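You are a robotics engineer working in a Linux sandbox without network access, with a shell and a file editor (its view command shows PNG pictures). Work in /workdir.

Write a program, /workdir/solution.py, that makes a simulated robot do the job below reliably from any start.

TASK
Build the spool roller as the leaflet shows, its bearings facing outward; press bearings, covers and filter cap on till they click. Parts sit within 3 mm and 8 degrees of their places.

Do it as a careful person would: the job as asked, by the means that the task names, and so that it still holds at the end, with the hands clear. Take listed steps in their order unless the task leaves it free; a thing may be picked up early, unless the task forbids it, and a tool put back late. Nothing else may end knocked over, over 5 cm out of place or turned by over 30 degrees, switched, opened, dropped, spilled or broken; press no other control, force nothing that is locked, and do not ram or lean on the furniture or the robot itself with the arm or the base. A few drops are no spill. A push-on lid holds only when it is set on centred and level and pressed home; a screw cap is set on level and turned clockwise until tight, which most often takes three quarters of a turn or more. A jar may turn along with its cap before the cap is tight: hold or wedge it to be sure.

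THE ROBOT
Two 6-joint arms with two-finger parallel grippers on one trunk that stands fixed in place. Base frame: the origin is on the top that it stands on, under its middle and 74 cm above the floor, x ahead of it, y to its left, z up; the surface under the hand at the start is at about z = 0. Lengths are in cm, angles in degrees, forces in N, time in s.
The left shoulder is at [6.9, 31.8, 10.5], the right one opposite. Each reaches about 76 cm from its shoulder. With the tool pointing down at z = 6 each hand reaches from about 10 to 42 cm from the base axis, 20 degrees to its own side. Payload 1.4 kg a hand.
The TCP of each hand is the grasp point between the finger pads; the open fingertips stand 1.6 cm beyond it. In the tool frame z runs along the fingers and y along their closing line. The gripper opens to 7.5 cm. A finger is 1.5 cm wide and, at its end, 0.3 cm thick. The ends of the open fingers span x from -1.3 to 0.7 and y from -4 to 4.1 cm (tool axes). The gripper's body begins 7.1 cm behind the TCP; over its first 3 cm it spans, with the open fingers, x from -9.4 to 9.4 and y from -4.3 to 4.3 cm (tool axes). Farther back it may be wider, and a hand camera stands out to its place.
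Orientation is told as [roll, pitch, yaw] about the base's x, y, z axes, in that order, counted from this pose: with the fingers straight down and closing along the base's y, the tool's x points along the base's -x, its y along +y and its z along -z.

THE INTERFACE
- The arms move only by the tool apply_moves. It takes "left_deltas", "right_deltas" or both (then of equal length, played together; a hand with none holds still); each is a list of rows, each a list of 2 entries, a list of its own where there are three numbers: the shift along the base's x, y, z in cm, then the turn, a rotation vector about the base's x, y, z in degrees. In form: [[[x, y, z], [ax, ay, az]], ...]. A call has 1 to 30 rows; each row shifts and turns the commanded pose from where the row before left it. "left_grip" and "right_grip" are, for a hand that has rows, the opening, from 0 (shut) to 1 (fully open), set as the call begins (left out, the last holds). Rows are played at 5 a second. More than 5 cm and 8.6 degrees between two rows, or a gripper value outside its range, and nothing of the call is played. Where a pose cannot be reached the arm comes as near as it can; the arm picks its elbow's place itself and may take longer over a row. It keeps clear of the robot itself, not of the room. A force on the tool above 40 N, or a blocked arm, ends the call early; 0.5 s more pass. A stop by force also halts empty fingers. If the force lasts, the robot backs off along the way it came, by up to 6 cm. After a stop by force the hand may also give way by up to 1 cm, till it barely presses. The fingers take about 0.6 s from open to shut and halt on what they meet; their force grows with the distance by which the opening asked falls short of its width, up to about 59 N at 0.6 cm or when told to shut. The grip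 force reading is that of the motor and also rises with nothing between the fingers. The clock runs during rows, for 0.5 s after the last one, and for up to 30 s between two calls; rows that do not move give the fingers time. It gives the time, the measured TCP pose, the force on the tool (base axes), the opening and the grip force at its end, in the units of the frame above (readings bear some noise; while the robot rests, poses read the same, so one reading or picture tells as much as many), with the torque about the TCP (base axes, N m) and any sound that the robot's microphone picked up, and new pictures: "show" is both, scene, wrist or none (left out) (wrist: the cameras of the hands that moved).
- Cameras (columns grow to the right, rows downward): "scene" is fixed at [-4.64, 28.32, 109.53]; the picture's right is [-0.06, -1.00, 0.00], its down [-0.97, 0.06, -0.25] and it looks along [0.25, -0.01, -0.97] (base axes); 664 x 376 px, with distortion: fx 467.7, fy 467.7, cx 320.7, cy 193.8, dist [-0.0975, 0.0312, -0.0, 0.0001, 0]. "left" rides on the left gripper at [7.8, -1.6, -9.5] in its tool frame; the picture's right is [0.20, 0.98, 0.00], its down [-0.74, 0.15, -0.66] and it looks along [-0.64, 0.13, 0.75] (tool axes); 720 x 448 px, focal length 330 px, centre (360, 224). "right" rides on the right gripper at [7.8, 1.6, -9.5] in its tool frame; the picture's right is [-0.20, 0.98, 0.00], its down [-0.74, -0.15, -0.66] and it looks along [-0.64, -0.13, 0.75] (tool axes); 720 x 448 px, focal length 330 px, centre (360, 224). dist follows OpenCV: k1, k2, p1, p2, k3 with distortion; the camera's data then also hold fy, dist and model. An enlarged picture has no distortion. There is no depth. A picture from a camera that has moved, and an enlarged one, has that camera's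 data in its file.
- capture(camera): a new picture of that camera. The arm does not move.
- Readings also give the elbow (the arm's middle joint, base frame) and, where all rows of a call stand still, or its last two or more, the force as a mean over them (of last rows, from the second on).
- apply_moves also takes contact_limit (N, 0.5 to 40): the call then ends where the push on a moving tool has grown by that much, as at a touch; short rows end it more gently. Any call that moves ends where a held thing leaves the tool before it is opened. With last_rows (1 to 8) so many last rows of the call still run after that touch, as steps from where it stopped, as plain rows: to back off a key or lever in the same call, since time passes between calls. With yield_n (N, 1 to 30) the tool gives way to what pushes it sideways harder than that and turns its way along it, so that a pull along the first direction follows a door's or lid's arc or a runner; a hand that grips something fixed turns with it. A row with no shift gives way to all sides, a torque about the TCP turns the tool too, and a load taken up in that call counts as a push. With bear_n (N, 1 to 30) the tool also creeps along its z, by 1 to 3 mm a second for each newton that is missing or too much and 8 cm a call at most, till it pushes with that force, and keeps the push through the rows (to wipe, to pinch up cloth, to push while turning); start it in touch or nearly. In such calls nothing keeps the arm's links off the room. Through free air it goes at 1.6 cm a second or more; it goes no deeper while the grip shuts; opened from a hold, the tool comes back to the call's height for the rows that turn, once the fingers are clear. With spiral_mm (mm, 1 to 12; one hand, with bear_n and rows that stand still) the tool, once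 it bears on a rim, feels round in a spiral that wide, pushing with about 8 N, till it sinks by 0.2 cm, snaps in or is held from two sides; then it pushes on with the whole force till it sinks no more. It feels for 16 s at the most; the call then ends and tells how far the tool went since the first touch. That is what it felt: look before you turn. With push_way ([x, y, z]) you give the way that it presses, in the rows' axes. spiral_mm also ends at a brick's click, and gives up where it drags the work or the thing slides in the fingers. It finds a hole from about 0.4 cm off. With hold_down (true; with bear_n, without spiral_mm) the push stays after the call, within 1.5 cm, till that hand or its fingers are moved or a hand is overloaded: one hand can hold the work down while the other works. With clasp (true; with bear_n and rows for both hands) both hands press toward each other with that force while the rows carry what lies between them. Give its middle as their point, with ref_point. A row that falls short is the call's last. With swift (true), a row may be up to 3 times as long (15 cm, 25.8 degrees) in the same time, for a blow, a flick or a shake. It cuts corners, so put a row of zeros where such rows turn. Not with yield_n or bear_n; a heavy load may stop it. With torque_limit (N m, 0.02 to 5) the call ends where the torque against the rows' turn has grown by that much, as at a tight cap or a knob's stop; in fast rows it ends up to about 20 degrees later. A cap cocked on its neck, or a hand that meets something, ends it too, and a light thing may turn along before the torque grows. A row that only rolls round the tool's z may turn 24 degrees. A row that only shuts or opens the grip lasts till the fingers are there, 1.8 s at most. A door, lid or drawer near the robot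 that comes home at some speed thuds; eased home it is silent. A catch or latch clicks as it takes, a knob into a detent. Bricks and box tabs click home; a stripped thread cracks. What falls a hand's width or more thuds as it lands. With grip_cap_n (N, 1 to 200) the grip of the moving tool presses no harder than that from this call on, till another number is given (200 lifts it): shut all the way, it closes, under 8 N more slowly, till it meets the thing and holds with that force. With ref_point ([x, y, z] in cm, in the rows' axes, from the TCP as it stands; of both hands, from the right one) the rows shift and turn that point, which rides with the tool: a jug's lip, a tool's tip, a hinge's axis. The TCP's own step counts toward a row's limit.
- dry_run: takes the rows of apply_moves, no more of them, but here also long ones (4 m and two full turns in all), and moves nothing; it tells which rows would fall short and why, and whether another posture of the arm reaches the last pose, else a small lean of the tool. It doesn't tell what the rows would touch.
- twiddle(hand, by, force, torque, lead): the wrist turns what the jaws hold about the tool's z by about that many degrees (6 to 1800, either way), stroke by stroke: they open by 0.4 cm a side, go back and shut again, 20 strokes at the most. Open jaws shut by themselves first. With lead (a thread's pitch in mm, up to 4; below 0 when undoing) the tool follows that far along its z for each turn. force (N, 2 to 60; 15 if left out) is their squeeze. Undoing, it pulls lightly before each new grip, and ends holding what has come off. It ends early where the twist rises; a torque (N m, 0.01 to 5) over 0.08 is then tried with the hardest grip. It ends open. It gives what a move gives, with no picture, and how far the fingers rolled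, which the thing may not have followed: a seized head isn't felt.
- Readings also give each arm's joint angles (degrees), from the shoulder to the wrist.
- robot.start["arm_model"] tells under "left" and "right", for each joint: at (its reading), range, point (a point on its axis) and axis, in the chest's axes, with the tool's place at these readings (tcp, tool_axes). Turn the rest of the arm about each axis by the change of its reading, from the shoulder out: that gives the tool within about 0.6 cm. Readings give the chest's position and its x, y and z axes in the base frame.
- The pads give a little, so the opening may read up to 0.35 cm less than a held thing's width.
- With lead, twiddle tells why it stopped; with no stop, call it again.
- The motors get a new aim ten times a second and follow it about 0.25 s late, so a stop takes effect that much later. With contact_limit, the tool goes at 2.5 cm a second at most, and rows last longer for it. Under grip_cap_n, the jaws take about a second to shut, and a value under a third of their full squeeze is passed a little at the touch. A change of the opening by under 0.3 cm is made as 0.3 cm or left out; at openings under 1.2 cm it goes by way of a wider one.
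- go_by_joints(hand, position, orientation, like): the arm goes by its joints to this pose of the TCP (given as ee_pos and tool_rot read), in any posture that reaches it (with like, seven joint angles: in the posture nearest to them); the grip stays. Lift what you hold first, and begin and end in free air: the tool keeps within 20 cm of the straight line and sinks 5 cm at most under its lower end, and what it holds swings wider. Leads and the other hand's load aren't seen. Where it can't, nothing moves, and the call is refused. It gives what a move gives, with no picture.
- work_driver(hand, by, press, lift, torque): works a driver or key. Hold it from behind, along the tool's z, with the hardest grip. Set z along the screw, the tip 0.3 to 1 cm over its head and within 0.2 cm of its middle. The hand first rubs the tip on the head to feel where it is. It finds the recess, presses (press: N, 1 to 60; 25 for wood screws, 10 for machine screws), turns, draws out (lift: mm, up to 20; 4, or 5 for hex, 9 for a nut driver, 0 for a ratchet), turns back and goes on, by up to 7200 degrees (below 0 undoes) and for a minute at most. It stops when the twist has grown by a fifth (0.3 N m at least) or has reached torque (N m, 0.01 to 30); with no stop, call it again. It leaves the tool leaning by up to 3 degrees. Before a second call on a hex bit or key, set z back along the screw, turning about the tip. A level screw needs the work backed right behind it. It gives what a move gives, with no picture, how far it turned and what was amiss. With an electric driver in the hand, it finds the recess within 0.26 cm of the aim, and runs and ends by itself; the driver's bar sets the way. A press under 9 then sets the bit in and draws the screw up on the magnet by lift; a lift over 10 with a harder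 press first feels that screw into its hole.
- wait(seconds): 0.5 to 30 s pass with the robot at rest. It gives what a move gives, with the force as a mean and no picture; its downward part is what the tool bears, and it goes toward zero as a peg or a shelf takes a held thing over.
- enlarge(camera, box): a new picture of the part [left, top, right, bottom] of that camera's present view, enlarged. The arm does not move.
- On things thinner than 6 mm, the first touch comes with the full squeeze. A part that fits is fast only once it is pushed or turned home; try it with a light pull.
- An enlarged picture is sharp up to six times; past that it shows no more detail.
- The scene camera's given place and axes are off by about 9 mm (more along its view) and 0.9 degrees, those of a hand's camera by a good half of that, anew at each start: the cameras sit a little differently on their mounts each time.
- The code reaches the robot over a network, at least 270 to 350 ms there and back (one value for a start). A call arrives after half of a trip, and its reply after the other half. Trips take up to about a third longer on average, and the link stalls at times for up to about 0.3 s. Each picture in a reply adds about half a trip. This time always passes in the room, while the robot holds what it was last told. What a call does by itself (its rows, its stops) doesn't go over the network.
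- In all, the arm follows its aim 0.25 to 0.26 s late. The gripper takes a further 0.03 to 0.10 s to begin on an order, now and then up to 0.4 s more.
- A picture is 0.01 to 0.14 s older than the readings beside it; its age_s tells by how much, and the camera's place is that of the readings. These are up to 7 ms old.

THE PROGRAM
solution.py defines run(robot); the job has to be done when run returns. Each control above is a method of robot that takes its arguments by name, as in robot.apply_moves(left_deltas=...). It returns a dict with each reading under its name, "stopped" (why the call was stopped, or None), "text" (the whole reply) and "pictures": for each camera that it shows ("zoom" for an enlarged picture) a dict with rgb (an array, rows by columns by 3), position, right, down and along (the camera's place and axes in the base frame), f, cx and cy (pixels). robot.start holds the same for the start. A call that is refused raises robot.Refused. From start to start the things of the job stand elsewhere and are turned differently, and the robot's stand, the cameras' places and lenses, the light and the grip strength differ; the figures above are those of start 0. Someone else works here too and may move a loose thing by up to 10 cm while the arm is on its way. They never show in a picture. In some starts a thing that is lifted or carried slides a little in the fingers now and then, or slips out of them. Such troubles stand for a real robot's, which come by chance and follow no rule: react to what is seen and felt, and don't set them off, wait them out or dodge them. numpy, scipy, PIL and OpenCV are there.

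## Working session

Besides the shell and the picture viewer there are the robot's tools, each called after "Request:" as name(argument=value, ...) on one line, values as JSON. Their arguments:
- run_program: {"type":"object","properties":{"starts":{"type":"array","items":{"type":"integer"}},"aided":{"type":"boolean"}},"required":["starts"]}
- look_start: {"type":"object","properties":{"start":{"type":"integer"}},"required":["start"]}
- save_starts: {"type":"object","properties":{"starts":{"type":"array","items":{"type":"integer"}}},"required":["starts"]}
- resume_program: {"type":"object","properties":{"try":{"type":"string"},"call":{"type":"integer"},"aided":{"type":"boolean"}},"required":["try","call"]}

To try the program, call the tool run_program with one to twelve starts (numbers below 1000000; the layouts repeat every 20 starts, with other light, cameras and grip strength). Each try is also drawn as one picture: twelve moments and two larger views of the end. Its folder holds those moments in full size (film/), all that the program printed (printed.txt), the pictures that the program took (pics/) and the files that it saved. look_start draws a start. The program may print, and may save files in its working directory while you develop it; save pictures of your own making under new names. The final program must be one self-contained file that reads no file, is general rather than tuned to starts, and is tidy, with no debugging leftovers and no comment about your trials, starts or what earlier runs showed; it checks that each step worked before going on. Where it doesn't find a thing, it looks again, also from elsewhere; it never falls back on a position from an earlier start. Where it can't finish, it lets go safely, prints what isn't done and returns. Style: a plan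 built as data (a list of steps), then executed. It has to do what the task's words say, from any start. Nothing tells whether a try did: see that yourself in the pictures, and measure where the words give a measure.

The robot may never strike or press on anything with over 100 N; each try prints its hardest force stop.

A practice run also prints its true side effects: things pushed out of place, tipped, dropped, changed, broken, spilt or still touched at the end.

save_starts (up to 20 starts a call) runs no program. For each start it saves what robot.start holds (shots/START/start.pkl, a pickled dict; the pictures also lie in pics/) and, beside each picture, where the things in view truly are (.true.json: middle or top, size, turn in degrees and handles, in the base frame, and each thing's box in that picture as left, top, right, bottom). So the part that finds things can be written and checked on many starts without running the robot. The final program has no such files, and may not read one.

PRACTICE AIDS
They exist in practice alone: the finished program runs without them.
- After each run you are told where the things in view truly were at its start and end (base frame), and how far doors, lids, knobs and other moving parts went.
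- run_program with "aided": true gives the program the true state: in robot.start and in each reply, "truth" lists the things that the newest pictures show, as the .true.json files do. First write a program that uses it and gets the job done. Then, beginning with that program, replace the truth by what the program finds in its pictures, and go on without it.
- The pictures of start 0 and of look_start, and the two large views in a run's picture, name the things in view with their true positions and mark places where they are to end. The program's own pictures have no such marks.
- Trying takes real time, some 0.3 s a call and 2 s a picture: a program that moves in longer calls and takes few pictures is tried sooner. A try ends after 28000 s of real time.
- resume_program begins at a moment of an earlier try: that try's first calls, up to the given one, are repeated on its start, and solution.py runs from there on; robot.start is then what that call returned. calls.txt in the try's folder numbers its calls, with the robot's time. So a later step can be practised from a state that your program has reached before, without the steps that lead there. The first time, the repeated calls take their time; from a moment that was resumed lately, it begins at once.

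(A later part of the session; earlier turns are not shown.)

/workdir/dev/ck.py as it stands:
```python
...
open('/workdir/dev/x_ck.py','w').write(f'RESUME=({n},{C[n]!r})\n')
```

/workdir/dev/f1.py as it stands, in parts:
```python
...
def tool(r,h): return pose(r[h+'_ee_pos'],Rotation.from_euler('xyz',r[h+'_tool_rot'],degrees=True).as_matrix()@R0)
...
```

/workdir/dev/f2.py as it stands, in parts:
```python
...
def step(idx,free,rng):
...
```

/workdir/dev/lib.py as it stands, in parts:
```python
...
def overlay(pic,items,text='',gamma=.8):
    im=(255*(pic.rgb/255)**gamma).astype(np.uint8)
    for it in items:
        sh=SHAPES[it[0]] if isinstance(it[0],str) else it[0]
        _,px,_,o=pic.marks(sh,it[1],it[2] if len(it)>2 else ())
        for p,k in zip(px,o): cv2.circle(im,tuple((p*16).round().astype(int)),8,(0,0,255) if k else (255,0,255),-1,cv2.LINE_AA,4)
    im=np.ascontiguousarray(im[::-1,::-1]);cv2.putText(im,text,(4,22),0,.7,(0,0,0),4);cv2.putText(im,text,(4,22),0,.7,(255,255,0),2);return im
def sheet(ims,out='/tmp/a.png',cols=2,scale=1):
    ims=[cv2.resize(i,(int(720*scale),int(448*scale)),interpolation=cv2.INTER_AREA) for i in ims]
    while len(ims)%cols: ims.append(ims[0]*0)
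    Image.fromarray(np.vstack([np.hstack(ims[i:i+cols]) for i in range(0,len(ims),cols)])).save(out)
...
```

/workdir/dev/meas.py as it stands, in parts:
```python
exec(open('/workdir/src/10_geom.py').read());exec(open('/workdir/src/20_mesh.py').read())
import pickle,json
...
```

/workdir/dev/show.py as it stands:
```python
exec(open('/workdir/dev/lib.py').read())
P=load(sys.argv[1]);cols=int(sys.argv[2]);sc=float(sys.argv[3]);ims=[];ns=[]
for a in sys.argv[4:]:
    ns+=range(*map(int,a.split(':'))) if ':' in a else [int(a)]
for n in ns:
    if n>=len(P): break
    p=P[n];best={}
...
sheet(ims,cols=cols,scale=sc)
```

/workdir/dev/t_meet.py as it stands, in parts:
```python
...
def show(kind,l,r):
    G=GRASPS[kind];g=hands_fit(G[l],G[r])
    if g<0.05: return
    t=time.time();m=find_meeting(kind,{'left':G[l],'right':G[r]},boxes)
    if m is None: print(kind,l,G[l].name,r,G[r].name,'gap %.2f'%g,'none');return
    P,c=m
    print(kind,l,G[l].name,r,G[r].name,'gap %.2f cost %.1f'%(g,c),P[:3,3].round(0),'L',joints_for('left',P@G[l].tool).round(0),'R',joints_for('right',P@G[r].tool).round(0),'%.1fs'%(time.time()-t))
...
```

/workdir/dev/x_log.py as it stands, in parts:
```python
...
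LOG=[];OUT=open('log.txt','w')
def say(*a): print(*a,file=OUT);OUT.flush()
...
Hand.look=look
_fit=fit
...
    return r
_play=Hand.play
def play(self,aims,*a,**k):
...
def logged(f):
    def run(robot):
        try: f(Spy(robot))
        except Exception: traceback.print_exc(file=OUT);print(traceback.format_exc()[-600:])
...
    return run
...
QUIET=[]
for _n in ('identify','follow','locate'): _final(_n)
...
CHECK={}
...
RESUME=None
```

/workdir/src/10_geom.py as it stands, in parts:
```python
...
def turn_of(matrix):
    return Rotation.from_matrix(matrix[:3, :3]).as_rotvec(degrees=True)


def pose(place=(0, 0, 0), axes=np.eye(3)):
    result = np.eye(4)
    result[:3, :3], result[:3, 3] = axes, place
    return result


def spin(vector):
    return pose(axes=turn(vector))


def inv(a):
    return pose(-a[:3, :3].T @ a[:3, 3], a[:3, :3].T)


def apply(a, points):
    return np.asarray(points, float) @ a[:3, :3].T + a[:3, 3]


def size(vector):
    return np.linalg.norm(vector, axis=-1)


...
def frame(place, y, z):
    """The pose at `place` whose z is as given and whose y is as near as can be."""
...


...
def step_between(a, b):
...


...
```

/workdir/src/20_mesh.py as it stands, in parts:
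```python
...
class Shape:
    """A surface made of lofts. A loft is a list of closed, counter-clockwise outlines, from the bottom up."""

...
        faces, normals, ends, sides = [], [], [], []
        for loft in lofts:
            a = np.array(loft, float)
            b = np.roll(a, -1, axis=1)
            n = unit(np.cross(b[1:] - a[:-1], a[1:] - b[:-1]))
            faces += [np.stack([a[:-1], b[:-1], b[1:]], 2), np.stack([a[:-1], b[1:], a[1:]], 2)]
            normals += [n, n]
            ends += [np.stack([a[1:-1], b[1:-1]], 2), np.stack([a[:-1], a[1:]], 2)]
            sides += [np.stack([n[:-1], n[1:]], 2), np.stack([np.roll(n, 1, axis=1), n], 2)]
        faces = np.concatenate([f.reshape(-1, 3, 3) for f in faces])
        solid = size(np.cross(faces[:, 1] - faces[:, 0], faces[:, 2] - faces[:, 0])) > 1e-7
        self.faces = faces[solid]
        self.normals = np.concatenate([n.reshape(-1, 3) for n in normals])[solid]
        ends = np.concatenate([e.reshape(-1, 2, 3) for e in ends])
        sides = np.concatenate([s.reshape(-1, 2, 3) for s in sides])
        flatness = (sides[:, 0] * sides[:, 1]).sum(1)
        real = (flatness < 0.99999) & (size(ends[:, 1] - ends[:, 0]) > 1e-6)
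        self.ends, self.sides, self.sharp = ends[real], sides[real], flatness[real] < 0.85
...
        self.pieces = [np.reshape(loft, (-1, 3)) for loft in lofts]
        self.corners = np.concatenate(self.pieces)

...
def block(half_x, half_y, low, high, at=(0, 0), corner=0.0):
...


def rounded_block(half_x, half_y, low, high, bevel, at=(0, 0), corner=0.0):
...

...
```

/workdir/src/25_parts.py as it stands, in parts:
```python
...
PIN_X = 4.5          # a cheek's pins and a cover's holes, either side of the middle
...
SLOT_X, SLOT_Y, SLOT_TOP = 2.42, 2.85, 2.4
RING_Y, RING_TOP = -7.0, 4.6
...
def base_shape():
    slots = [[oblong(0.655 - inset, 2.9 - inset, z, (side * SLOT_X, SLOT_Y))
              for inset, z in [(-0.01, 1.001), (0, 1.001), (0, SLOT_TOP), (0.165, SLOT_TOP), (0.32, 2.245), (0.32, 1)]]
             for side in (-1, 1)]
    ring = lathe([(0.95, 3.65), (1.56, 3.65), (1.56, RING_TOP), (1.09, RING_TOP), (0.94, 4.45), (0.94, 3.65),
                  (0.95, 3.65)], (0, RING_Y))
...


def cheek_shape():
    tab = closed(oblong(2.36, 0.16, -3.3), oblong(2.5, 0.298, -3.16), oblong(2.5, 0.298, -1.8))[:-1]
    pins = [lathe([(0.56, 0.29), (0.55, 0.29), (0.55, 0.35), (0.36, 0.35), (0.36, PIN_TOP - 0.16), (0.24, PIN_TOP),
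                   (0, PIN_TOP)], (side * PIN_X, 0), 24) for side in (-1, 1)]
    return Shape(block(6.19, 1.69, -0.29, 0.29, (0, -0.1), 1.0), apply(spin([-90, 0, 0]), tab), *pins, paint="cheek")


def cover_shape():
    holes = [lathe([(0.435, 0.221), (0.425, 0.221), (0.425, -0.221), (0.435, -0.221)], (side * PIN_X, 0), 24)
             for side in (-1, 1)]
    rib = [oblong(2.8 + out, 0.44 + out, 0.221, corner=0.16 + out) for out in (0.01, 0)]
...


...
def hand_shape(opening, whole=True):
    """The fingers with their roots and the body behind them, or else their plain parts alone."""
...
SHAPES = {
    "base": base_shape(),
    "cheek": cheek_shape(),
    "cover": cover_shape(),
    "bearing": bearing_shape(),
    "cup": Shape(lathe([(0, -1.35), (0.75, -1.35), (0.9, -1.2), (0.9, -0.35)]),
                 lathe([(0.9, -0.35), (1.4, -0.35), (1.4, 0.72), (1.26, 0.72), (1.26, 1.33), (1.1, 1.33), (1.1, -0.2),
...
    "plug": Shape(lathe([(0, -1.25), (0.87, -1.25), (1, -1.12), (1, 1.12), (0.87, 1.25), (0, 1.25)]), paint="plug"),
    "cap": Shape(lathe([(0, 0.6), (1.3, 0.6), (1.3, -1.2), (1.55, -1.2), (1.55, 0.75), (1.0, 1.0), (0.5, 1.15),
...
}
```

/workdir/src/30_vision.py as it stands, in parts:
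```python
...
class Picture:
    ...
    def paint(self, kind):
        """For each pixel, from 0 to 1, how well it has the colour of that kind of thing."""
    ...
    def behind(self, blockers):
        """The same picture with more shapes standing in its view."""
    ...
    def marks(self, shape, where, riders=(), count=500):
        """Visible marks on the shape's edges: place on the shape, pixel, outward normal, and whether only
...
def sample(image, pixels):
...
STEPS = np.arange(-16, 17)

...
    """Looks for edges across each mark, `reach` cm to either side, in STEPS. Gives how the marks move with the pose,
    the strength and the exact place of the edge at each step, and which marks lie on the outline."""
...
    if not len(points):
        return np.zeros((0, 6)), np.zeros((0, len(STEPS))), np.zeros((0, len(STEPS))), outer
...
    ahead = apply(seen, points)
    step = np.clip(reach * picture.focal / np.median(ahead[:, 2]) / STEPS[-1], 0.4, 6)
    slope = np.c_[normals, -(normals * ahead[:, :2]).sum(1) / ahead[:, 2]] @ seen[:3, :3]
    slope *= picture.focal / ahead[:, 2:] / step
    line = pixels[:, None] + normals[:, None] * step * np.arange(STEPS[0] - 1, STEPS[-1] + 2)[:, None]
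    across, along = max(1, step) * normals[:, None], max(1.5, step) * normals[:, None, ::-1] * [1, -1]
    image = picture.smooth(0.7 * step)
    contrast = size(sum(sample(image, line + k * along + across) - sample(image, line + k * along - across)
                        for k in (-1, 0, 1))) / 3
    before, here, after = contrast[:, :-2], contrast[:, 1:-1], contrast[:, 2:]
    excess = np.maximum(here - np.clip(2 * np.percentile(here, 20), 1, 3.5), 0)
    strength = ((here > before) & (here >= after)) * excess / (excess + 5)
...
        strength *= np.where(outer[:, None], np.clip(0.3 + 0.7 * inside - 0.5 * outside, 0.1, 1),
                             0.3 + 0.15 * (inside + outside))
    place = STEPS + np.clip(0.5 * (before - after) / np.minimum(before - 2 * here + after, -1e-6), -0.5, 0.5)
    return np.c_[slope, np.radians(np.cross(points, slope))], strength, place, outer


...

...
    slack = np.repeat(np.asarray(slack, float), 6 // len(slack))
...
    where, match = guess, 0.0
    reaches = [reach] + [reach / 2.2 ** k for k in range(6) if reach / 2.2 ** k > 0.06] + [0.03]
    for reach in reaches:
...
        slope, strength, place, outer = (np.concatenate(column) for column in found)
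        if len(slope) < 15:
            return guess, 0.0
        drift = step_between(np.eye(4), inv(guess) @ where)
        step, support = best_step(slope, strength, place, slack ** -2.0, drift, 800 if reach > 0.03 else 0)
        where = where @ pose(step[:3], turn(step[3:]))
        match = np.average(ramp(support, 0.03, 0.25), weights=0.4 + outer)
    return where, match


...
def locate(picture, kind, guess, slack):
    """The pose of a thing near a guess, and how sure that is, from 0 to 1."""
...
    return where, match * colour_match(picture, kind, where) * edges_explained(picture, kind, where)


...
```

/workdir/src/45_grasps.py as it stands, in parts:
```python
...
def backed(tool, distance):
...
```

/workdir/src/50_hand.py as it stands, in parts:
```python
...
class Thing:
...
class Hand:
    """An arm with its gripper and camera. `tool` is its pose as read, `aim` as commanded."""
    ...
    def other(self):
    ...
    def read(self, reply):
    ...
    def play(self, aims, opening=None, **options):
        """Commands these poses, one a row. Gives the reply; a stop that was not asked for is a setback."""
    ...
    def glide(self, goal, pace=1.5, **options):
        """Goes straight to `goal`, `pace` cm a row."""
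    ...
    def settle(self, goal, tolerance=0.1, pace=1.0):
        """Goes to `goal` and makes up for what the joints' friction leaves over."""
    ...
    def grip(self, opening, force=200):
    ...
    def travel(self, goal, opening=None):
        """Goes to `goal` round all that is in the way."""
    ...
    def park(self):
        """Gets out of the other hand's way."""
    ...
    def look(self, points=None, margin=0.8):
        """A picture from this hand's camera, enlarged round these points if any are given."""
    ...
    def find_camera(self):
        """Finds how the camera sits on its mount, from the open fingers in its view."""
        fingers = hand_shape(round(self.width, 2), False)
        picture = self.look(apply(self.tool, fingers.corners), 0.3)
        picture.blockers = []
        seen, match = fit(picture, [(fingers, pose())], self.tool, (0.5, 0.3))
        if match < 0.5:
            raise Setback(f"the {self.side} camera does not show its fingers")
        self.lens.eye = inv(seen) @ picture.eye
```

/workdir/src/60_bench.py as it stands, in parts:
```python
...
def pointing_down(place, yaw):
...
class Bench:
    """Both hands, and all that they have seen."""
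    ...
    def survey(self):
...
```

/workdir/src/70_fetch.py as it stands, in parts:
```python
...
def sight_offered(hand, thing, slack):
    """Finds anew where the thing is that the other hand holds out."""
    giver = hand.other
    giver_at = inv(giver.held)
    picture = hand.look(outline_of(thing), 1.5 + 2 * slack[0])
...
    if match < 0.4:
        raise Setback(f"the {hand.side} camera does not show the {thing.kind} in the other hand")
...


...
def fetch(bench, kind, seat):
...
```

View /tmp/a.png

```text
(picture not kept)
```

```bash
cd /workdir && python - <<'E'
import re
p='src/30_vision.py';s=open(p).read()
old=s[s.index('def edge_evidence'):s.index('    ahead = apply(seen, points)')]
new='''def edge_evidence(picture, part, parts, where, reach):
    """Looks for edges across each mark, `reach` cm to either side, in STEPS. Gives how the marks move with the pose,
    the strength and the exact place of the edge at each step, and which marks lie on the outline."""
    shape, at = part
    riders = [(other[0], inv(at) @ other[1]) for other in parts if other is not part]
    points, pixels, normals, outer = picture.marks(shape, where @ at, riders, 200 + 300 // len(parts))
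    if not len(points):
        return np.zeros((0, 6)), np.zeros((0, len(STEPS))), np.zeros((0, len(STEPS))), outer
    points, seen = apply(at, points), inv(picture.eye) @ where
'''
s=s.replace(old,new)
s=s.replace('''    if kind not in (None, "bearing"):
        inside, outside = (sample(picture.paint(kind), line[:, 1:-1] + k * across) for k in (-2.5, 2.5))''','''    if shape.paint:
        inside, outside = (sample(picture.paint(shape.paint), line[:, 1:-1] + k * across) for k in (-2.5, 2.5))''')
old=s[s.index('def fit('):s.index('    where, match = guess, 0.0')]
new='''def fit(picture, parts, guess, slack):
    """The pose at which the edges of the parts (shapes with their poses in a common frame) lie on those of the picture,
    and how well they do, from 0 to 1. `slack` is how far the guess may be off, along and about its own axes."""
    slack = np.repeat(np.asarray(slack, float), 6 // len(slack))
    radius = min(4, max(size(apply(at, shape.corners)).max() for shape, at in parts))
    reach = 2 * slack[:3].max() + np.radians(slack[3:].max()) * radius
'''
s=s.replace(old,new)
s=s.replace('found = zip(*[edge_evidence(picture, shape, kind, where, reach, riders) for picture in pictures])','found = zip(*[edge_evidence(picture, part, parts, where, reach) for part in parts])')
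s=s.replace('(np.concatenate(part) for part in found)','(np.concatenate(column) for column in found)')
s=s.replace('where, match = fit(kind, guess, [picture], slack)','where, match = fit(picture, [(SHAPES[kind], pose())], guess, slack)')
open(p,'w').write(s)

p='src/20_mesh.py';s=open(p).read()
s=s.replace('def __init__(self, *lofts):','def __init__(self, *lofts, paint=None):').replace('        self.lofts = lofts\n','        self.paint = paint\n')
s=s.replace('''    def with_shape(self, other, where):
        return Shape(*self.lofts, *[apply(where, loft) for loft in other.lofts])

''','')
open(p,'w').write(s)

p='src/25_parts.py';s=open(p).read()
s=s.replace('''    return Shape(rounded_block(5, 10, 0.3, 1, 0.12), block(0.89, 0.59, 0.9, RING_TOP, (0, -9)), ring, *slots)''','''    post = block(0.89, 0.59, 0.9, RING_TOP, (0, -9))
    return Shape(rounded_block(5, 10, 0.3, 1, 0.12), post, ring, *slots, paint="base")''')
s=s.replace('tab), *pins)','tab), *pins, paint="cheek")')
s=s.replace('''    return Shape(block(6, 1.4, -0.22, 0.22), rib + rounded_block(2.8, 0.44, 0, 1.1, 0.15, corner=0.16)[5:], *holes)''','''    rib += rounded_block(2.8, 0.44, 0, 1.1, 0.15, corner=0.16)[5:]
    return Shape(block(6, 1.4, -0.22, 0.22), rib, *holes, paint="cover")''')
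s=s.replace('(0, -0.2)])),','(0, -0.2)]), paint="cup"),').replace('(0.87, 1.25), (0, 1.25)])),','(0.87, 1.25), (0, 1.25)]), paint="plug"),').replace('(0, 1.2)])),','(0, 1.2)]), paint="cap"),')
open(p,'w').write(s)

p='src/50_hand.py';s=open(p).read()
s=s.replace('fit(None, self.tool, [picture], (0.5, 0.3), shape=fingers)','fit(picture, [(fingers, pose())], self.tool, (0.5, 0.3))')
open(p,'w').write(s)

p='src/70_fetch.py';s=open(p).read()
s=s.replace('''    both = SHAPES[thing.kind].with_shape(hand_shape(round(giver.width, 1), False), giver_at)
    where, match = max((fit(None, thing.where, [picture], slack, shape=both) for _ in range(2)), key=lambda r: r[1])''','''    both = [(SHAPES[thing.kind], pose()), (hand_shape(round(giver.width, 1), False), giver_at)]
    where, match = max((fit(picture, both, thing.where, slack) for _ in range(2)), key=lambda result: result[1])''')
s=s.replace('''    rider = (hand_shape(round(giver.width, 1)), giver_at)
    thing.where = fit(thing.kind, where, [picture], (0.08, 1.5), [rider])[0]''','''    picture = picture.behind([(hand_shape(round(giver.width, 1)), where @ giver_at)])
    thing.where = fit(picture, both[:1], where, (0.08, 1.5))[0]''')
open(p,'w').write(s)

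p='dev/x_log.py';s=open(p).read()
old=s[s.index('_fit=fit'):s.index('_play=Hand.play')]
new='''_fit=fit
NAME={id(v):k for k,v in SHAPES.items()}
def fit(p,parts,guess,slack):
    r=_fit(p,parts,guess,slack);names=[NAME.get(id(s),'hand') for s,_ in parts]
    if hasattr(p,'n') and not QUIET:
        LOG[p.n]['fits'].append(([(n,at) for n,(_,at) in zip(names,parts)],guess,r[0],r[1],slack))
        LOG[p.n].setdefault('final',[]).extend((n,r[0]@at) for n,(_,at) in zip(names,parts) if n!='hand')
        say('   fit','+'.join(n[:3] for n in names),'match %.2f'%r[1],'at',r[0][:3,3],'moved',step_between(guess,r[0]))
    return r
'''
s=s.replace(old,new)
s=s.replace("finally: pickle.dump(LOG,open('log.pkl','wb'));OUT.flush()","finally: pickle.dump(LOG,open('log.pkl','wb'));pickle.dump(CHECK,open('check.pkl','wb'));OUT.flush()")
s+='''import io,base64,zlib
CHECK={}
class _P(pickle.Pickler):
    def persistent_id(s,o):
        if isinstance(o,Spy): return 'robot'
        if isinstance(o,type) and globals().get(o.__name__) is o and o.__name__ in('Bench','Hand','Thing','Picture','Grasp','Step','Box'): return o.__name__
        if isinstance(o,np.ndarray) and o.size>100000: return 'none'
def checkpoint(bench,tag=''):
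    f=io.BytesIO();_P(f).dump(bench);CHECK[bench.robot.n]=base64.b64encode(zlib.compress(f.getvalue())).decode();say('===== CHECKPOINT',bench.robot.n,tag)
def restore(robot,n,text):
    class U(pickle.Unpickler):
        def persistent_load(s,k): return robot if k=='robot' else None if k=='none' else globals()[k]
    robot.n=n;return U(io.BytesIO(zlib.decompress(base64.b64decode(text)))).load()
RESUME=None
'''
open(p,'w').write(s)
open('dev/ck.py','w').write('''import sys,glob,pickle
f=glob.glob(f'/workdir/runs/{sys.argv[1]}*/check.pkl')[0];C=pickle.load(open(f,'rb'));n=int(sys.argv[2])
open('/workdir/dev/x_ck.py','w').write(f'RESUME=({n},{C[n]!r})\\n')
''')
open('dev/show.py','w').write('''exec(open('/workdir/dev/lib.py').read())
P=load(sys.argv[1]);cols=int(sys.argv[2]);sc=float(sys.argv[3]);ims=[];ns=[]
for a in sys.argv[4:]:
    ns+=range(*map(int,a.split(':'))) if ':' in a else [int(a)]
for n in ns:
    if n>=len(P): break
    p=P[n];best={}
    for k,w in p.e.get('final',[]):
        best={key:v for key,v in best.items() if v[0]!=k or size(v[1][:3,3]-w[:3,3])>1.5};best[len(best),id(w)]=(k,w)
    its=list(best.values())
    ims.append(overlay(p,[(k,w,[(SHAPES[k2],inv(w)@w2) for k2,w2 in its if w2 is not w]) for k,w in its],'%d %s'%(n%len(P),p.e['side'][0])))
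sheet(ims,cols=cols,scale=sc)
''')
E
cat > src/80_mount.py <<'E'
# ---------------------------------------------------------------- putting a part in its place

Step = namedtuple("Step", "name kind host seat yaw")
SPINS = [spin(yaw * Z) for yaw in range(0, 360, 2)]
FLIPS = SPINS + [turned @ spin(180 * X) for turned in SPINS]
ALIKE = {"cheek": SPINS[:1], "cover": SPINS[::90], "bearing": FLIPS, "plug": FLIPS, "cup": SPINS, "cap": SPINS}


def nearest_alike(kind, where, wanted):
    """Of the poses at which the part looks as it does at `where`, the one turned most like `wanted`."""
    options = where @ np.array(ALIKE[kind])
    return options[(options[:, :3, :3] * wanted[:3, :3]).sum((1, 2)).argmax()]


def seat_of(bench, step):
    return bench.base @ (bench.fitted[step.host].where if step.host else pose()) @ step.seat


def way_out(bench, step):
    return seat_of(bench, step)[:3, 1 if step.kind == "cheek" else 2]


def assembly(bench):
    return [(SHAPES["base"], pose())] + [(SHAPES[thing.kind], thing.where) for thing in bench.fitted.values()]


def tool_at_seat(hand, step, out):
    upright = hand.bench.base @ pointing_down((0, 0, 0), step.yaw)
    seat = nearest_alike(step.kind, seat_of(hand.bench, step), upright @ hand.held)
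    return pose(out * way_out(hand.bench, step)) @ seat @ inv(hand.held)


def sight_work(hand, step, slack, whole=False):
    """Finds anew the base, the part that takes the load, and the load."""
    bench = hand.bench
    load = [(SHAPES[step.kind], hand.tool @ hand.held)] if hand.load else []
    around = [apply(where, SHAPES[step.kind].corners) for where in [seat_of(bench, step)] + [at for _, at in load]]
    picture = hand.look(None if whole else np.concatenate(around), 2)
    bench.base, match = fit(picture.behind(load), assembly(bench), bench.base, slack)
    if not whole:
        for name in {step.host, step.name} & set(bench.fitted):
            thing = bench.fitted[name]
            rest = [(shape, bench.base @ at) for shape, at in assembly(bench) if at is not thing.where]
            thing.where = inv(bench.base) @ fit(picture.behind(load + rest), [(SHAPES[thing.kind], pose())], bench.base @ thing.where, (0.1, 2))[0]
            say('    in base', name, thing.where[:3, 3], turn_of(thing.where))
        if load:
            rest = [(shape, bench.base @ at) for shape, at in assembly(bench)]
            hand.held = inv(hand.tool) @ fit(picture.behind(rest), [(SHAPES[step.kind], pose())], load[0][1], (0.08, 2))[0]


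def line_up(hand, step, out):
    for _ in range(4):
        hand.settle(tool_at_seat(hand, step, out), 0.07)
        sight_work(hand, step, (0.25, 2))
        miss = step_between(hand.tool, tool_at_seat(hand, step, out))
        say('  MISS', miss)
        if size(np.cross(miss[:3], way_out(hand.bench, step))) < 0.1:
            break


E
cat > dev/x_t3.py <<'E'
@logged
def run(robot):
    b=Bench(robot);b.survey();L=b.hands['left']
    st=Step('near cheek','cheek',None,frame((-SLOT_X,SLOT_Y,4.3),Z,-X),-90)
    t=fetch(b,'cheek',st.seat)
    checkpoint(b,'cheek in hand')
    L.travel(tool_at_seat(L,st,5))
    sight_work(L,st,(1.2,4),True)
    line_up(L,st,1.9)
    checkpoint(b,'lined up')
    L.glide(pose(-1.0*way_out(b,st))@L.aim,0.25)
    L.glide(pose(-1.0*way_out(b,st))@L.aim,0.25)
    sight_work(L,st,(.25,2));say('MISS',step_between(L.tool,tool_at_seat(L,st,0)))
    r=L.play([L.aim]*8,bear_n=10);say(r['text'],list(r));L.aim=L.tool
    sight_work(L,st,(.25,2));say('MISS',step_between(L.tool,tool_at_seat(L,st,0)))
    b.fitted[st.name]=Thing('cheek',inv(b.base)@L.tool@L.held);L.load=None
    L.grip(2.4);L.glide(backed(L.aim,3))
    sight_work(L,st,(.25,2))
    checkpoint(b,'cheek in')
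    L.park()
    st=Step('b1','bearing','near cheek',pose((PIN_X,0,0.7)),-90)
    t=fetch(b,'bearing',st.seat)
    checkpoint(b,'bearing in hand')
    L.travel(pose(4*Z)@tool_at_seat(L,st,2.5))
    sight_work(L,st,(1.2,4),True)
    L.settle(tool_at_seat(L,st,2.5),.3)
    sight_work(L,st,(.3,2))
    line_up(L,st,1.7)
    checkpoint(b,'lined up')
E
dev/build.sh dev/x_log.py dev/x_t3.py
```

```text
1353 solution.py
```

Request:
run_program(starts=[9], aided=true)

```text
start 9: the program ran to its end; ended at 225 s after 123 calls; force stops 0; side effects: sr bearing0 is still touched; picture: runs/012_start9/film.png
truly, at the start (base frame, cm): roller cheek middle [26.0, 47.5, 2.6], turned -90.0 degrees; roller cheek middle [39.4, 49.2, 2.3], turned 160.0 degrees; filter cup middle [29.9, 66.3, 1.4], turned 112.0 degrees; felt plug middle [36.6, 39.3, 2.1], turned -58.0 degrees; skate bearing middle [24.3, 9.0, 2.0], turned -90.0 degrees; skate bearing middle [24.3, 3.3, 2.0], turned -90.0 degrees; bearing cover middle [38.1, -6.5, 1.5], turned 131.0 degrees; skate bearing middle [24.3, -2.4, 2.0], turned -90.0 degrees; skate bearing middle [24.3, -8.1, 2.0], turned -90.0 degrees; bearing cover middle [38.7, 7.4, 2.1], turned 68.0 degrees; filter cap middle [20.0, 47.5, 1.7], turned 169.0 degrees; blue shorts middle [43.9, -27.2, 3.2], its own corners (two of the hem, then the upper outer ends) [[39.9, -32.0, 0.1], [50.9, -30.1, 0.1], [52.6, -32.3, 2.6], [39.6, -36.3, 0.5]], the middle of its top edge [52.4, -28.0, 4.5], 19% lying open; roller base middle [28.8, 26.0, 2.3], turned -90.0 degrees; roller leaflet middle [59.1, 22.0, 13.3], turned -91.0 degrees; cheek board middle [30.8, 51.5, 0.8], turned -90.0 degrees; bearing board middle [30.8, 0.5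, 1.0], turned -90.0 degrees
truly, at the end (base frame, cm): roller cheek middle [25.7, 28.8, 3.5], turned -90.0 degrees; roller cheek middle [39.4, 49.2, 2.3], turned 160.0 degrees; filter cup middle [29.9, 66.3, 1.4], turned 112.0 degrees; felt plug middle [36.6, 39.3, 2.1], turned -58.0 degrees; skate bearing middle [33.1, 29.4, 4.4], turned 89.0 degrees; skate bearing middle [24.3, 3.4, 2.0], turned -90.0 degrees; bearing cover middle [38.1, -6.5, 1.5], turned 130.0 degrees; skate bearing middle [24.3, -2.3, 2.0], turned -90.0 degrees; skate bearing middle [24.3, -8.0, 2.0], turned -88.0 degrees; bearing cover middle [38.8, 7.4, 2.1], turned 68.0 degrees; filter cap middle [20.0, 47.5, 1.7], turned 169.0 degrees; roller base middle [28.8, 26.0, 2.3], turned -90.0 degrees; cheek board middle [30.8, 51.5, 0.8], turned -90.0 degrees; roller leaflet middle [59.1, 22.0, 13.3], turned -91.0 degrees; bearing board middle [30.8, 0.6, 1.0], turned -90.0 degrees; blue shorts middle [43.9, -27.2, 3.2], its own corners (two of the hem, then the upper outer ends) [[39.9, -32.0, 0.1], [50.9, -30.1, 0.1], [52.6, -32.3, 2.6], [39.6, -36.3, 0.5]], the middle of its top edge [52.4, -28.0, 4.5], 19% lying open
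```

```bash
cd /workdir && sed -n '/cheek in hand/,$p' runs/012_start9/log.txt | grep -v -E "^(left_|right_|chest|truth)" | cut -c1-420 | sed 's/  */ /g'; python dev/show.py 012_start9 3 0.7 23:41
```

```text
===== CHECKPOINT 59 cheek in hand
 #60 t123 l 21 (None,) {} [25.97 27.3 9.65] err [-0.13 -0.22 -0.13] F [-0.8 -0.1 -0.1] w 0.5 50.8 
 pic 21 left f 330
 fit bas match 0.91 at [28.99 25.08 0.11] moved [ 0.48 0.73 0.33 0.92 -1.86 0.55]
 #62 t125 l 4 () {} [26.23 27.68 7.13] err [-0.09 -0.24 0.15] F [-1. 0.5 0.1] w 0.5 51.5 
 #63 t126 l 2 () {} [26.27 27.87 6.99] err [-0.15 -0.3 0.17] F [ 0.6 -0.5 1.8] w 0.5 51.4 
 #64 t128 l 2 () {} [26.31 27.97 6.96] err [-0.16 -0.25 0.15] F [ 1. -0.3 -0.4] w 0.5 50.8 
 pic 22 left f 362
 fit bas match 0.88 at [29.02 25.24 0.19] moved [ 0.02 0.16 0.08 0.32 -0.1 0.01]
 fit che match 0.88 at [26.28 28.18 6.09] moved [-0. -0.02 0.02 -0.9 0.08 -0.24]
 MISS [ 0.03 0.08 0.08 1.06 -0.24 0.3 ]
===== CHECKPOINT 65 lined up
 #66 t130 l 6 () {} [26.39 28.18 6.02] err [-0.12 0. 0.21] F [ 0.6 -0.6 0.3] w 0.5 51.1 
 #67 t132 l 6 () {} [26.39 28.14 5.53] err [-0.16 0. 0.72] F [-0.1 -0.2 6.7] w 0.5 51.4 
 pic 23 left f 362
 fit bas match 0.87 at [28.97 25.22 0.15] moved [-0.05 -0.01 -0.03 -0.14 -0.05 -0.07]
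 fit che match 0.85 at [26.36 28.35 4.63] moved [ 0. -0.01 -0.03 -0.07 0.31 -0.07]
MISS [-0.04 -0.16 -0.4 0.49 -0.62 0.3 ]
 #69 t135 l 8 () {'bear_n': 10} [26.39 28.15 5.51] err [-0.16 0.01 0.7 ] F [-1.5 -0.6 9.8] w 0.5 50.9 
clock: 135.2
left joints allow a turn about the tool's z of: [40.0, -210.0]
 pic 24 left f 363
 fit bas match 0.86 at [28.98 25.24 0.14] moved [ 0.01 0.02 -0.01 0.01 -0.03 0.07]
 fit che match 0.87 at [26.36 28.36 4.6 ] moved [-0. 0. -0.01 0.08 0.13 -0.03]
MISS [-0.04 -0.16 -0.38 0.41 -0.67 0.29]
 #71 t137 l 2 (2.4,) {'grip_cap_n': 200} [26.5 28.07 4.74] err [ 0.11 -0.08 -0.77] F [-0.2 -0.8 0.3] w 2.4 0.1 
 #72 t139 l 4 () {} [26.5 28.12 7.24] err [ 0.19 -0.05 -1.27] F [-0.9 -0.1 -0.5] w 2.4 0.0 
 pic 25 left f 400
 fit bas+che match 0.82 at [29. 25.17 0.16] moved [ 0.02 -0.08 0.02 -0.19 -0.32 -0.07]
 fit che match 0.90 at [26.38 28.35 4.59] moved [ 0.01 0.05 -0.01 2.41 -0.72 0.43]
 in base near cheek [-2.36 3.03 4.68] [ 70.85 -68.35 -70.67]
===== CHECKPOINT 73 cheek in
 #74 t143 l 14 (None,) {} [20.19 33.05 12.78] err [ 0.19 0.05 -1.22] F [ 0.1 -0.6 -1.1] w 2.4 0.1 
 #75 t146 r 11 (1.5,) {} [23.81 8.97 10.69] err [ 0.12 -0.28 -0.11] F [ 0. -2.2 0.1] w 1.51 0.0 
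 pic 26 right f 330
 identify base sure 0.31 at [28.65 28.31 1.28] tilt 4
 identify cheek sure 0.33 at [28.77 40.48 1.34] tilt 5
 identify cover sure 0.52 at [38.33 -4.57 1.65] tilt 3
 identify cover sure 0.79 at [38.85 9.35 2.77] tilt 5
 identify bearing sure 0.88 at [24.39 5.07 2.14] tilt 3
 identify bearing sure 0.95 at [24.32 10.93 2.3 ] tilt 4
 pic 27 right f 1839
 identify bearing sure 0.67 at [24.22 10.76 2.56] tilt 5
[('right', 31), ('left', 23)]
 #78 t156 r 14 (3.6,) {} [24. 10.73 7.87] err [0.13 0.26 0.38] F [ 0.5 -1.2 -0.5] w 3.6 0.1 
 pic 28 right f 1023
 follow bearing sure 0.73 at [23.91 10.89 2.77] tilt 4 moved [-0.31 0.13 0.21 -0.11 2.28 -0.84]
 #80 t158 r 3 () {} [23.78 10.87 5.89] err [-0.01 0.13 0.18] F [-0.1 0.9 0.6] w 3.6 0.1 
 pic 29 right f 1491
 follow bearing sure 0.73 at [23.98 10.75 2.72] tilt 4 moved [ 0.07 -0.14 -0.05 0.27 0.1 1.95]
 #82 t160 r 2 () {} [23.83 10.52 5.04] err [-0.06 0.07 -0.45] F [-0.4 -0.9 0.1] w 3.6 0.1 
 #83 t161 r 2 () {} [23.95 10.57 5.67] err [ 0.02 0.05 -0.45] F [ 0.1 0.2 -0.2] w 3.6 0.0 
 #84 t162 r 4 () {} [23.94 10.94 3.9 ] err [0.04 0.22 0.23] F [-0.3 -0.3 0.9] w 3.6 0.0 
 #85 t164 r 2 () {} [23.87 10.64 3.56] err [0.01 0.13 0.12] F [1. 1.1 0.3] w 3.6 0.1 
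 #86 t165 r 2 () {} [23.84 10.6 3.54] err [-0.06 0.01 -0.01] F [ 0.2 -1.7 -0.6] w 3.6 0.0 
 #87 t166 r 2 () {} [23.95 10.72 3.64] err [-0.01 0.01 -0.04] F [-0.3 -0.7 0.3] w 3.6 0.1 
 #88 t168 r 2 (0,) {'grip_cap_n': 30} [23.97 10.75 3.68] err [ 0.01 0.04 -0. ] F [0.5 0.7 1.2] w 2.09 28.9 
 #89 t169 r 4 () {} [23.98 10.6 6.97] err [ 0.02 -0.11 -0.71] F [-0.6 -1.2 -0.9] w 2.09 28.6 
 pic 30 right f 1420
 follow bearing sure 0.68 at [23.84 10.76 5.99] tilt 1 moved [-0.22 0.15 -0.03 -2.53 0.16 -0.36]
 #92 t179 r 36 (None,) {} [23.55 -9.53 3.64] err [-0.05 0.05 -0.24] F [ 1.5 -0.7 0.1] w 2.09 28.3 
 pic 31 right f 1614
 follow bearing sure 0.69 at [23.44 -9.07 2.81] tilt 42 moved [-0.01 -0. 0.05 1.32 1.27 2.93]
 #94 t184 l 17 (1.9,) {} [21.74 -5. 6.47] err [ 0.06 0.02 -0.25] F [ 0.7 1.2 -0.1] w 1.92 0.0 
 pic 32 left f 807
 fit bea+han match 0.73 at [ 22.3 -10.57 5.36] moved [-1.14 -1.5 2.55 -5.51 2.66 -2.74]
 fit bea+han match 0.68 at [ 23.23 -11.13 4.7 ] moved [-0.21 -2.06 1.89 -3.18 1.76 0.8 ]
 fit bea match 0.61 at [ 22.33 -10.53 5.36] moved [ 0.03 0.04 0. -0.32 1.07 0.86]
 #96 t186 l 4 () {} [21.46 -7.34 7.22] err [ 0.02 0.21 -0.51] F [-0.8 0.8 0.8] w 1.92 0.1 
 #97 t188 l 2 () {} [21.49 -7.67 7.8 ] err [ 0.06 0.09 -0.44] F [-1.6 1.6 -0.1] w 1.92 0.0 
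 pic 33 left f 1047
 fit bea+han match 0.73 at [ 22.87 -10.64 4.93] moved [ 0.54 -0.12 -0.43 3.06 0.61 0.71]
 fit bea+han match 0.75 at [ 22.87 -10.64 4.93] moved [ 0.54 -0.12 -0.43 3.01 0.59 0.67]
 fit bea match 0.86 at [ 22.87 -10.64 4.97] moved [ 0.01 0. 0.04 -2.25 -1.3 -0.42]
 #99 t190 l 2 () {} [21.69 -7.75 7.53] err [-0.19 0.04 -0.27] F [0.4 1.2 0.8] w 1.92 0.1 
 #100 t191 l 2 () {} [21.91 -7.76 7.45] err [-0.22 -0.02 -0.18] F [-0.4 0.8 -1.3] w 1.92 0.0 
 pic 34 left f 1054
 fit bea+han match 0.74 at [ 22.93 -10.68 4.82] moved [ 0.05 -0.04 -0.15 2.33 1.31 0.61]
 fit bea+han match 0.73 at [ 22.94 -10.68 4.81] moved [ 0.06 -0.04 -0.16 2.29 1.29 0.61]
 fit bea match 0.87 at [ 22.9 -10.72 4.82] moved [-0.03 -0.04 -0. 0.81 2.34 1.63]
 #102 t193 l 3 () {} [22.18 -7.96 7.45] err [-0.06 -0.03 -0.15] F [-0.7 0.7 0.6] w 1.92 0.1 
 pic 35 left f 1040
 fit bea+han match 0.76 at [ 22.8 -10.81 4.75] moved [-0.1 -0.09 -0.07 -1.12 -2.47 -1.77]
 fit bea+han match 0.74 at [ 22.82 -10.8 4.72] moved [-0.08 -0.09 -0.1 -0.39 -2.1 -1.29]
 fit bea match 0.77 at [ 22.78 -10.79 4.85] moved [-0.02 0.02 0.1 -2.23 -1.4 -0.31]
 #104 t195 l 3 () {} [22.08 -7.92 7.08] err [ 0.19 -0.1 -0.3 ] F [-0.7 0.2 0.1] w 1.92 0.0 
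 #105 t196 l 2 () {} [21.76 -7.79 7.05] err [ 0.11 -0.04 -0.47] F [ 2.4 -0.1 0.1] w 1.92 0.1 
 #106 t198 l 4 () {} [22.38 -9.35 6.07] err [ 0.02 -0.01 0.06] F [-0.4 1.6 0.5] w 1.92 0.0 
 #107 t200 l 2 (0,) {'grip_cap_n': 30} [22.33 -9.33 5.89] err [-0.03 0.01 -0.12] F [ 0. -0.1 0.1] w 0.67 28.5 
 #108 t201 r 2 (3.6,) {'grip_cap_n': 200} [23.55 -9.53 3.76] err [-0.02 0.03 0. ] F [ 0.7 -0.5 0.8] w 3.6 0.0 
 #109 t202 r 4 () {} [ 23.93 -11.99 6.66] err [-0.24 0.01 -0.21] F [-0.4 0.2 -0.9] w 3.6 0.1 
 pic 36 left f 1491
 follow bearing sure 0.57 at [ 22.73 -10.62 4.83] tilt 38 moved [-0.01 0.16 0.11 -0.05 0.87 0.11]
 #111 t206 r 13 (None,) {} [ 20.11 -18.98 13.8 ] err [ 0.11 0.02 -0.2 ] F [ 0.1 0.3 -1.1] w 3.6 0.0 
===== CHECKPOINT 111 bearing in hand
 #112 t213 l 27 (None,) {} [34.03 29.22 11.59] err [ 0.13 -0.36 -0.24] F [-1.1 0.6 0.2] w 0.67 29.0 
 pic 37 left f 330
 fit bas+che match 0.35 at [29.5 28.1 0.05] moved [ 0.85 -0.2 -1.23 -3.13 1.9 0.12]
 #114 t216 l 7 () {} [34.9 29.86 6.36] err [-0.05 0.12 0.02] F [-0.5 -0.2 0.1] w 0.67 29.0 
 pic 38 left f 938
 fit bas+che match 0.22 at [29.16 28.13 0.07] moved [-0.34 0.02 0.02 -0.33 -0.54 0.4 ]
 fit che match 0.25 at [31.33 25.22 4.86] moved [-0.16 0.01 0.03 0.17 3.47 0.21]
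 in base near cheek [-2.21 3.02 4.72] [ 73.36 -70.79 -68.58]
 fit bea match 0.86 at [34.93 29.82 4.53] moved [ 0.02 -0.01 -0.12 -0.16 0.67 0.38]
 #116 t218 l 3 () {} [33.83 29.9 6.16] err [ 0.2 0.06 -0.25] F [ 0.8 -0.6 -0.5] w 0.67 28.6 
 #117 t219 l 2 () {} [33.63 29.92 6.41] err [ 0.21 0.14 -0.24] F [ 0.4 0. -1.1] w 0.67 28.7 
 #118 t220 l 2 () {} [33.63 29.84 6.39] err [ 0.21 0.13 -0.26] F [ 0.5 -0.3 -0.3] w 0.67 28.8 
 pic 39 left f 938
 fit bas+che match 0.24 at [29.21 28. -0.02] moved [ 0.06 -0.13 -0.08 -0.06 -2.8 -0.21]
 fit che match 0.27 at [31.1 25.06 4.92] moved [-0.04 -0.03 0.03 1.14 -1.09 -0.01]
 in base near cheek [-2.16 3.04 4.75] [ 71.67 -70.57 -68.36]
 fit bea match 0.86 at [33.59 29.81 4.54] moved [-0.01 0.02 -0.02 -0.03 -0.04 -0.04]
 MISS [-0.33 -0.16 0.33 -0.96 -3.88 -0.35]
 #120 t222 l 2 () {} [33.09 29.69 6.72] err [ 0. 0.14 -0.26] F [ 1.5 -0.4 -0.5] w 0.67 28.7 
 #121 t223 l 2 () {} [33.22 29.71 6.76] err [-0.08 0.17 -0.22] F [1. 0.1 0.5] w 0.67 29.3 
 #122 t224 l 2 () {} [33.28 29.63 6.72] err [-0.11 0.12 -0.22] F [-0.3 0. 0.5] w 0.67 28.9 
 pic 40 left f 934
 fit bas+che match 0.26 at [29.36 28. 0.05] moved [ 0.15 -0. 0.06 -0.14 -0.83 -0.01]
 fit che match 0.27 at [31.17 25.1 5. ] moved [-0.01 0.03 -0.02 -0.03 1.94 -0.09]
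 in base near cheek [-2.16 3.02 4.74] [ 73.06 -72.03 -67.44]
 fit bea match 0.87 at [33.34 29.57 4.85] moved [-0.03 0.01 -0.02 -0.02 0.71 1.13]
 MISS [ 0.14 0.08 0.04 0.04 0.63 -1.2 ]
===== CHECKPOINT 123 lined up
```

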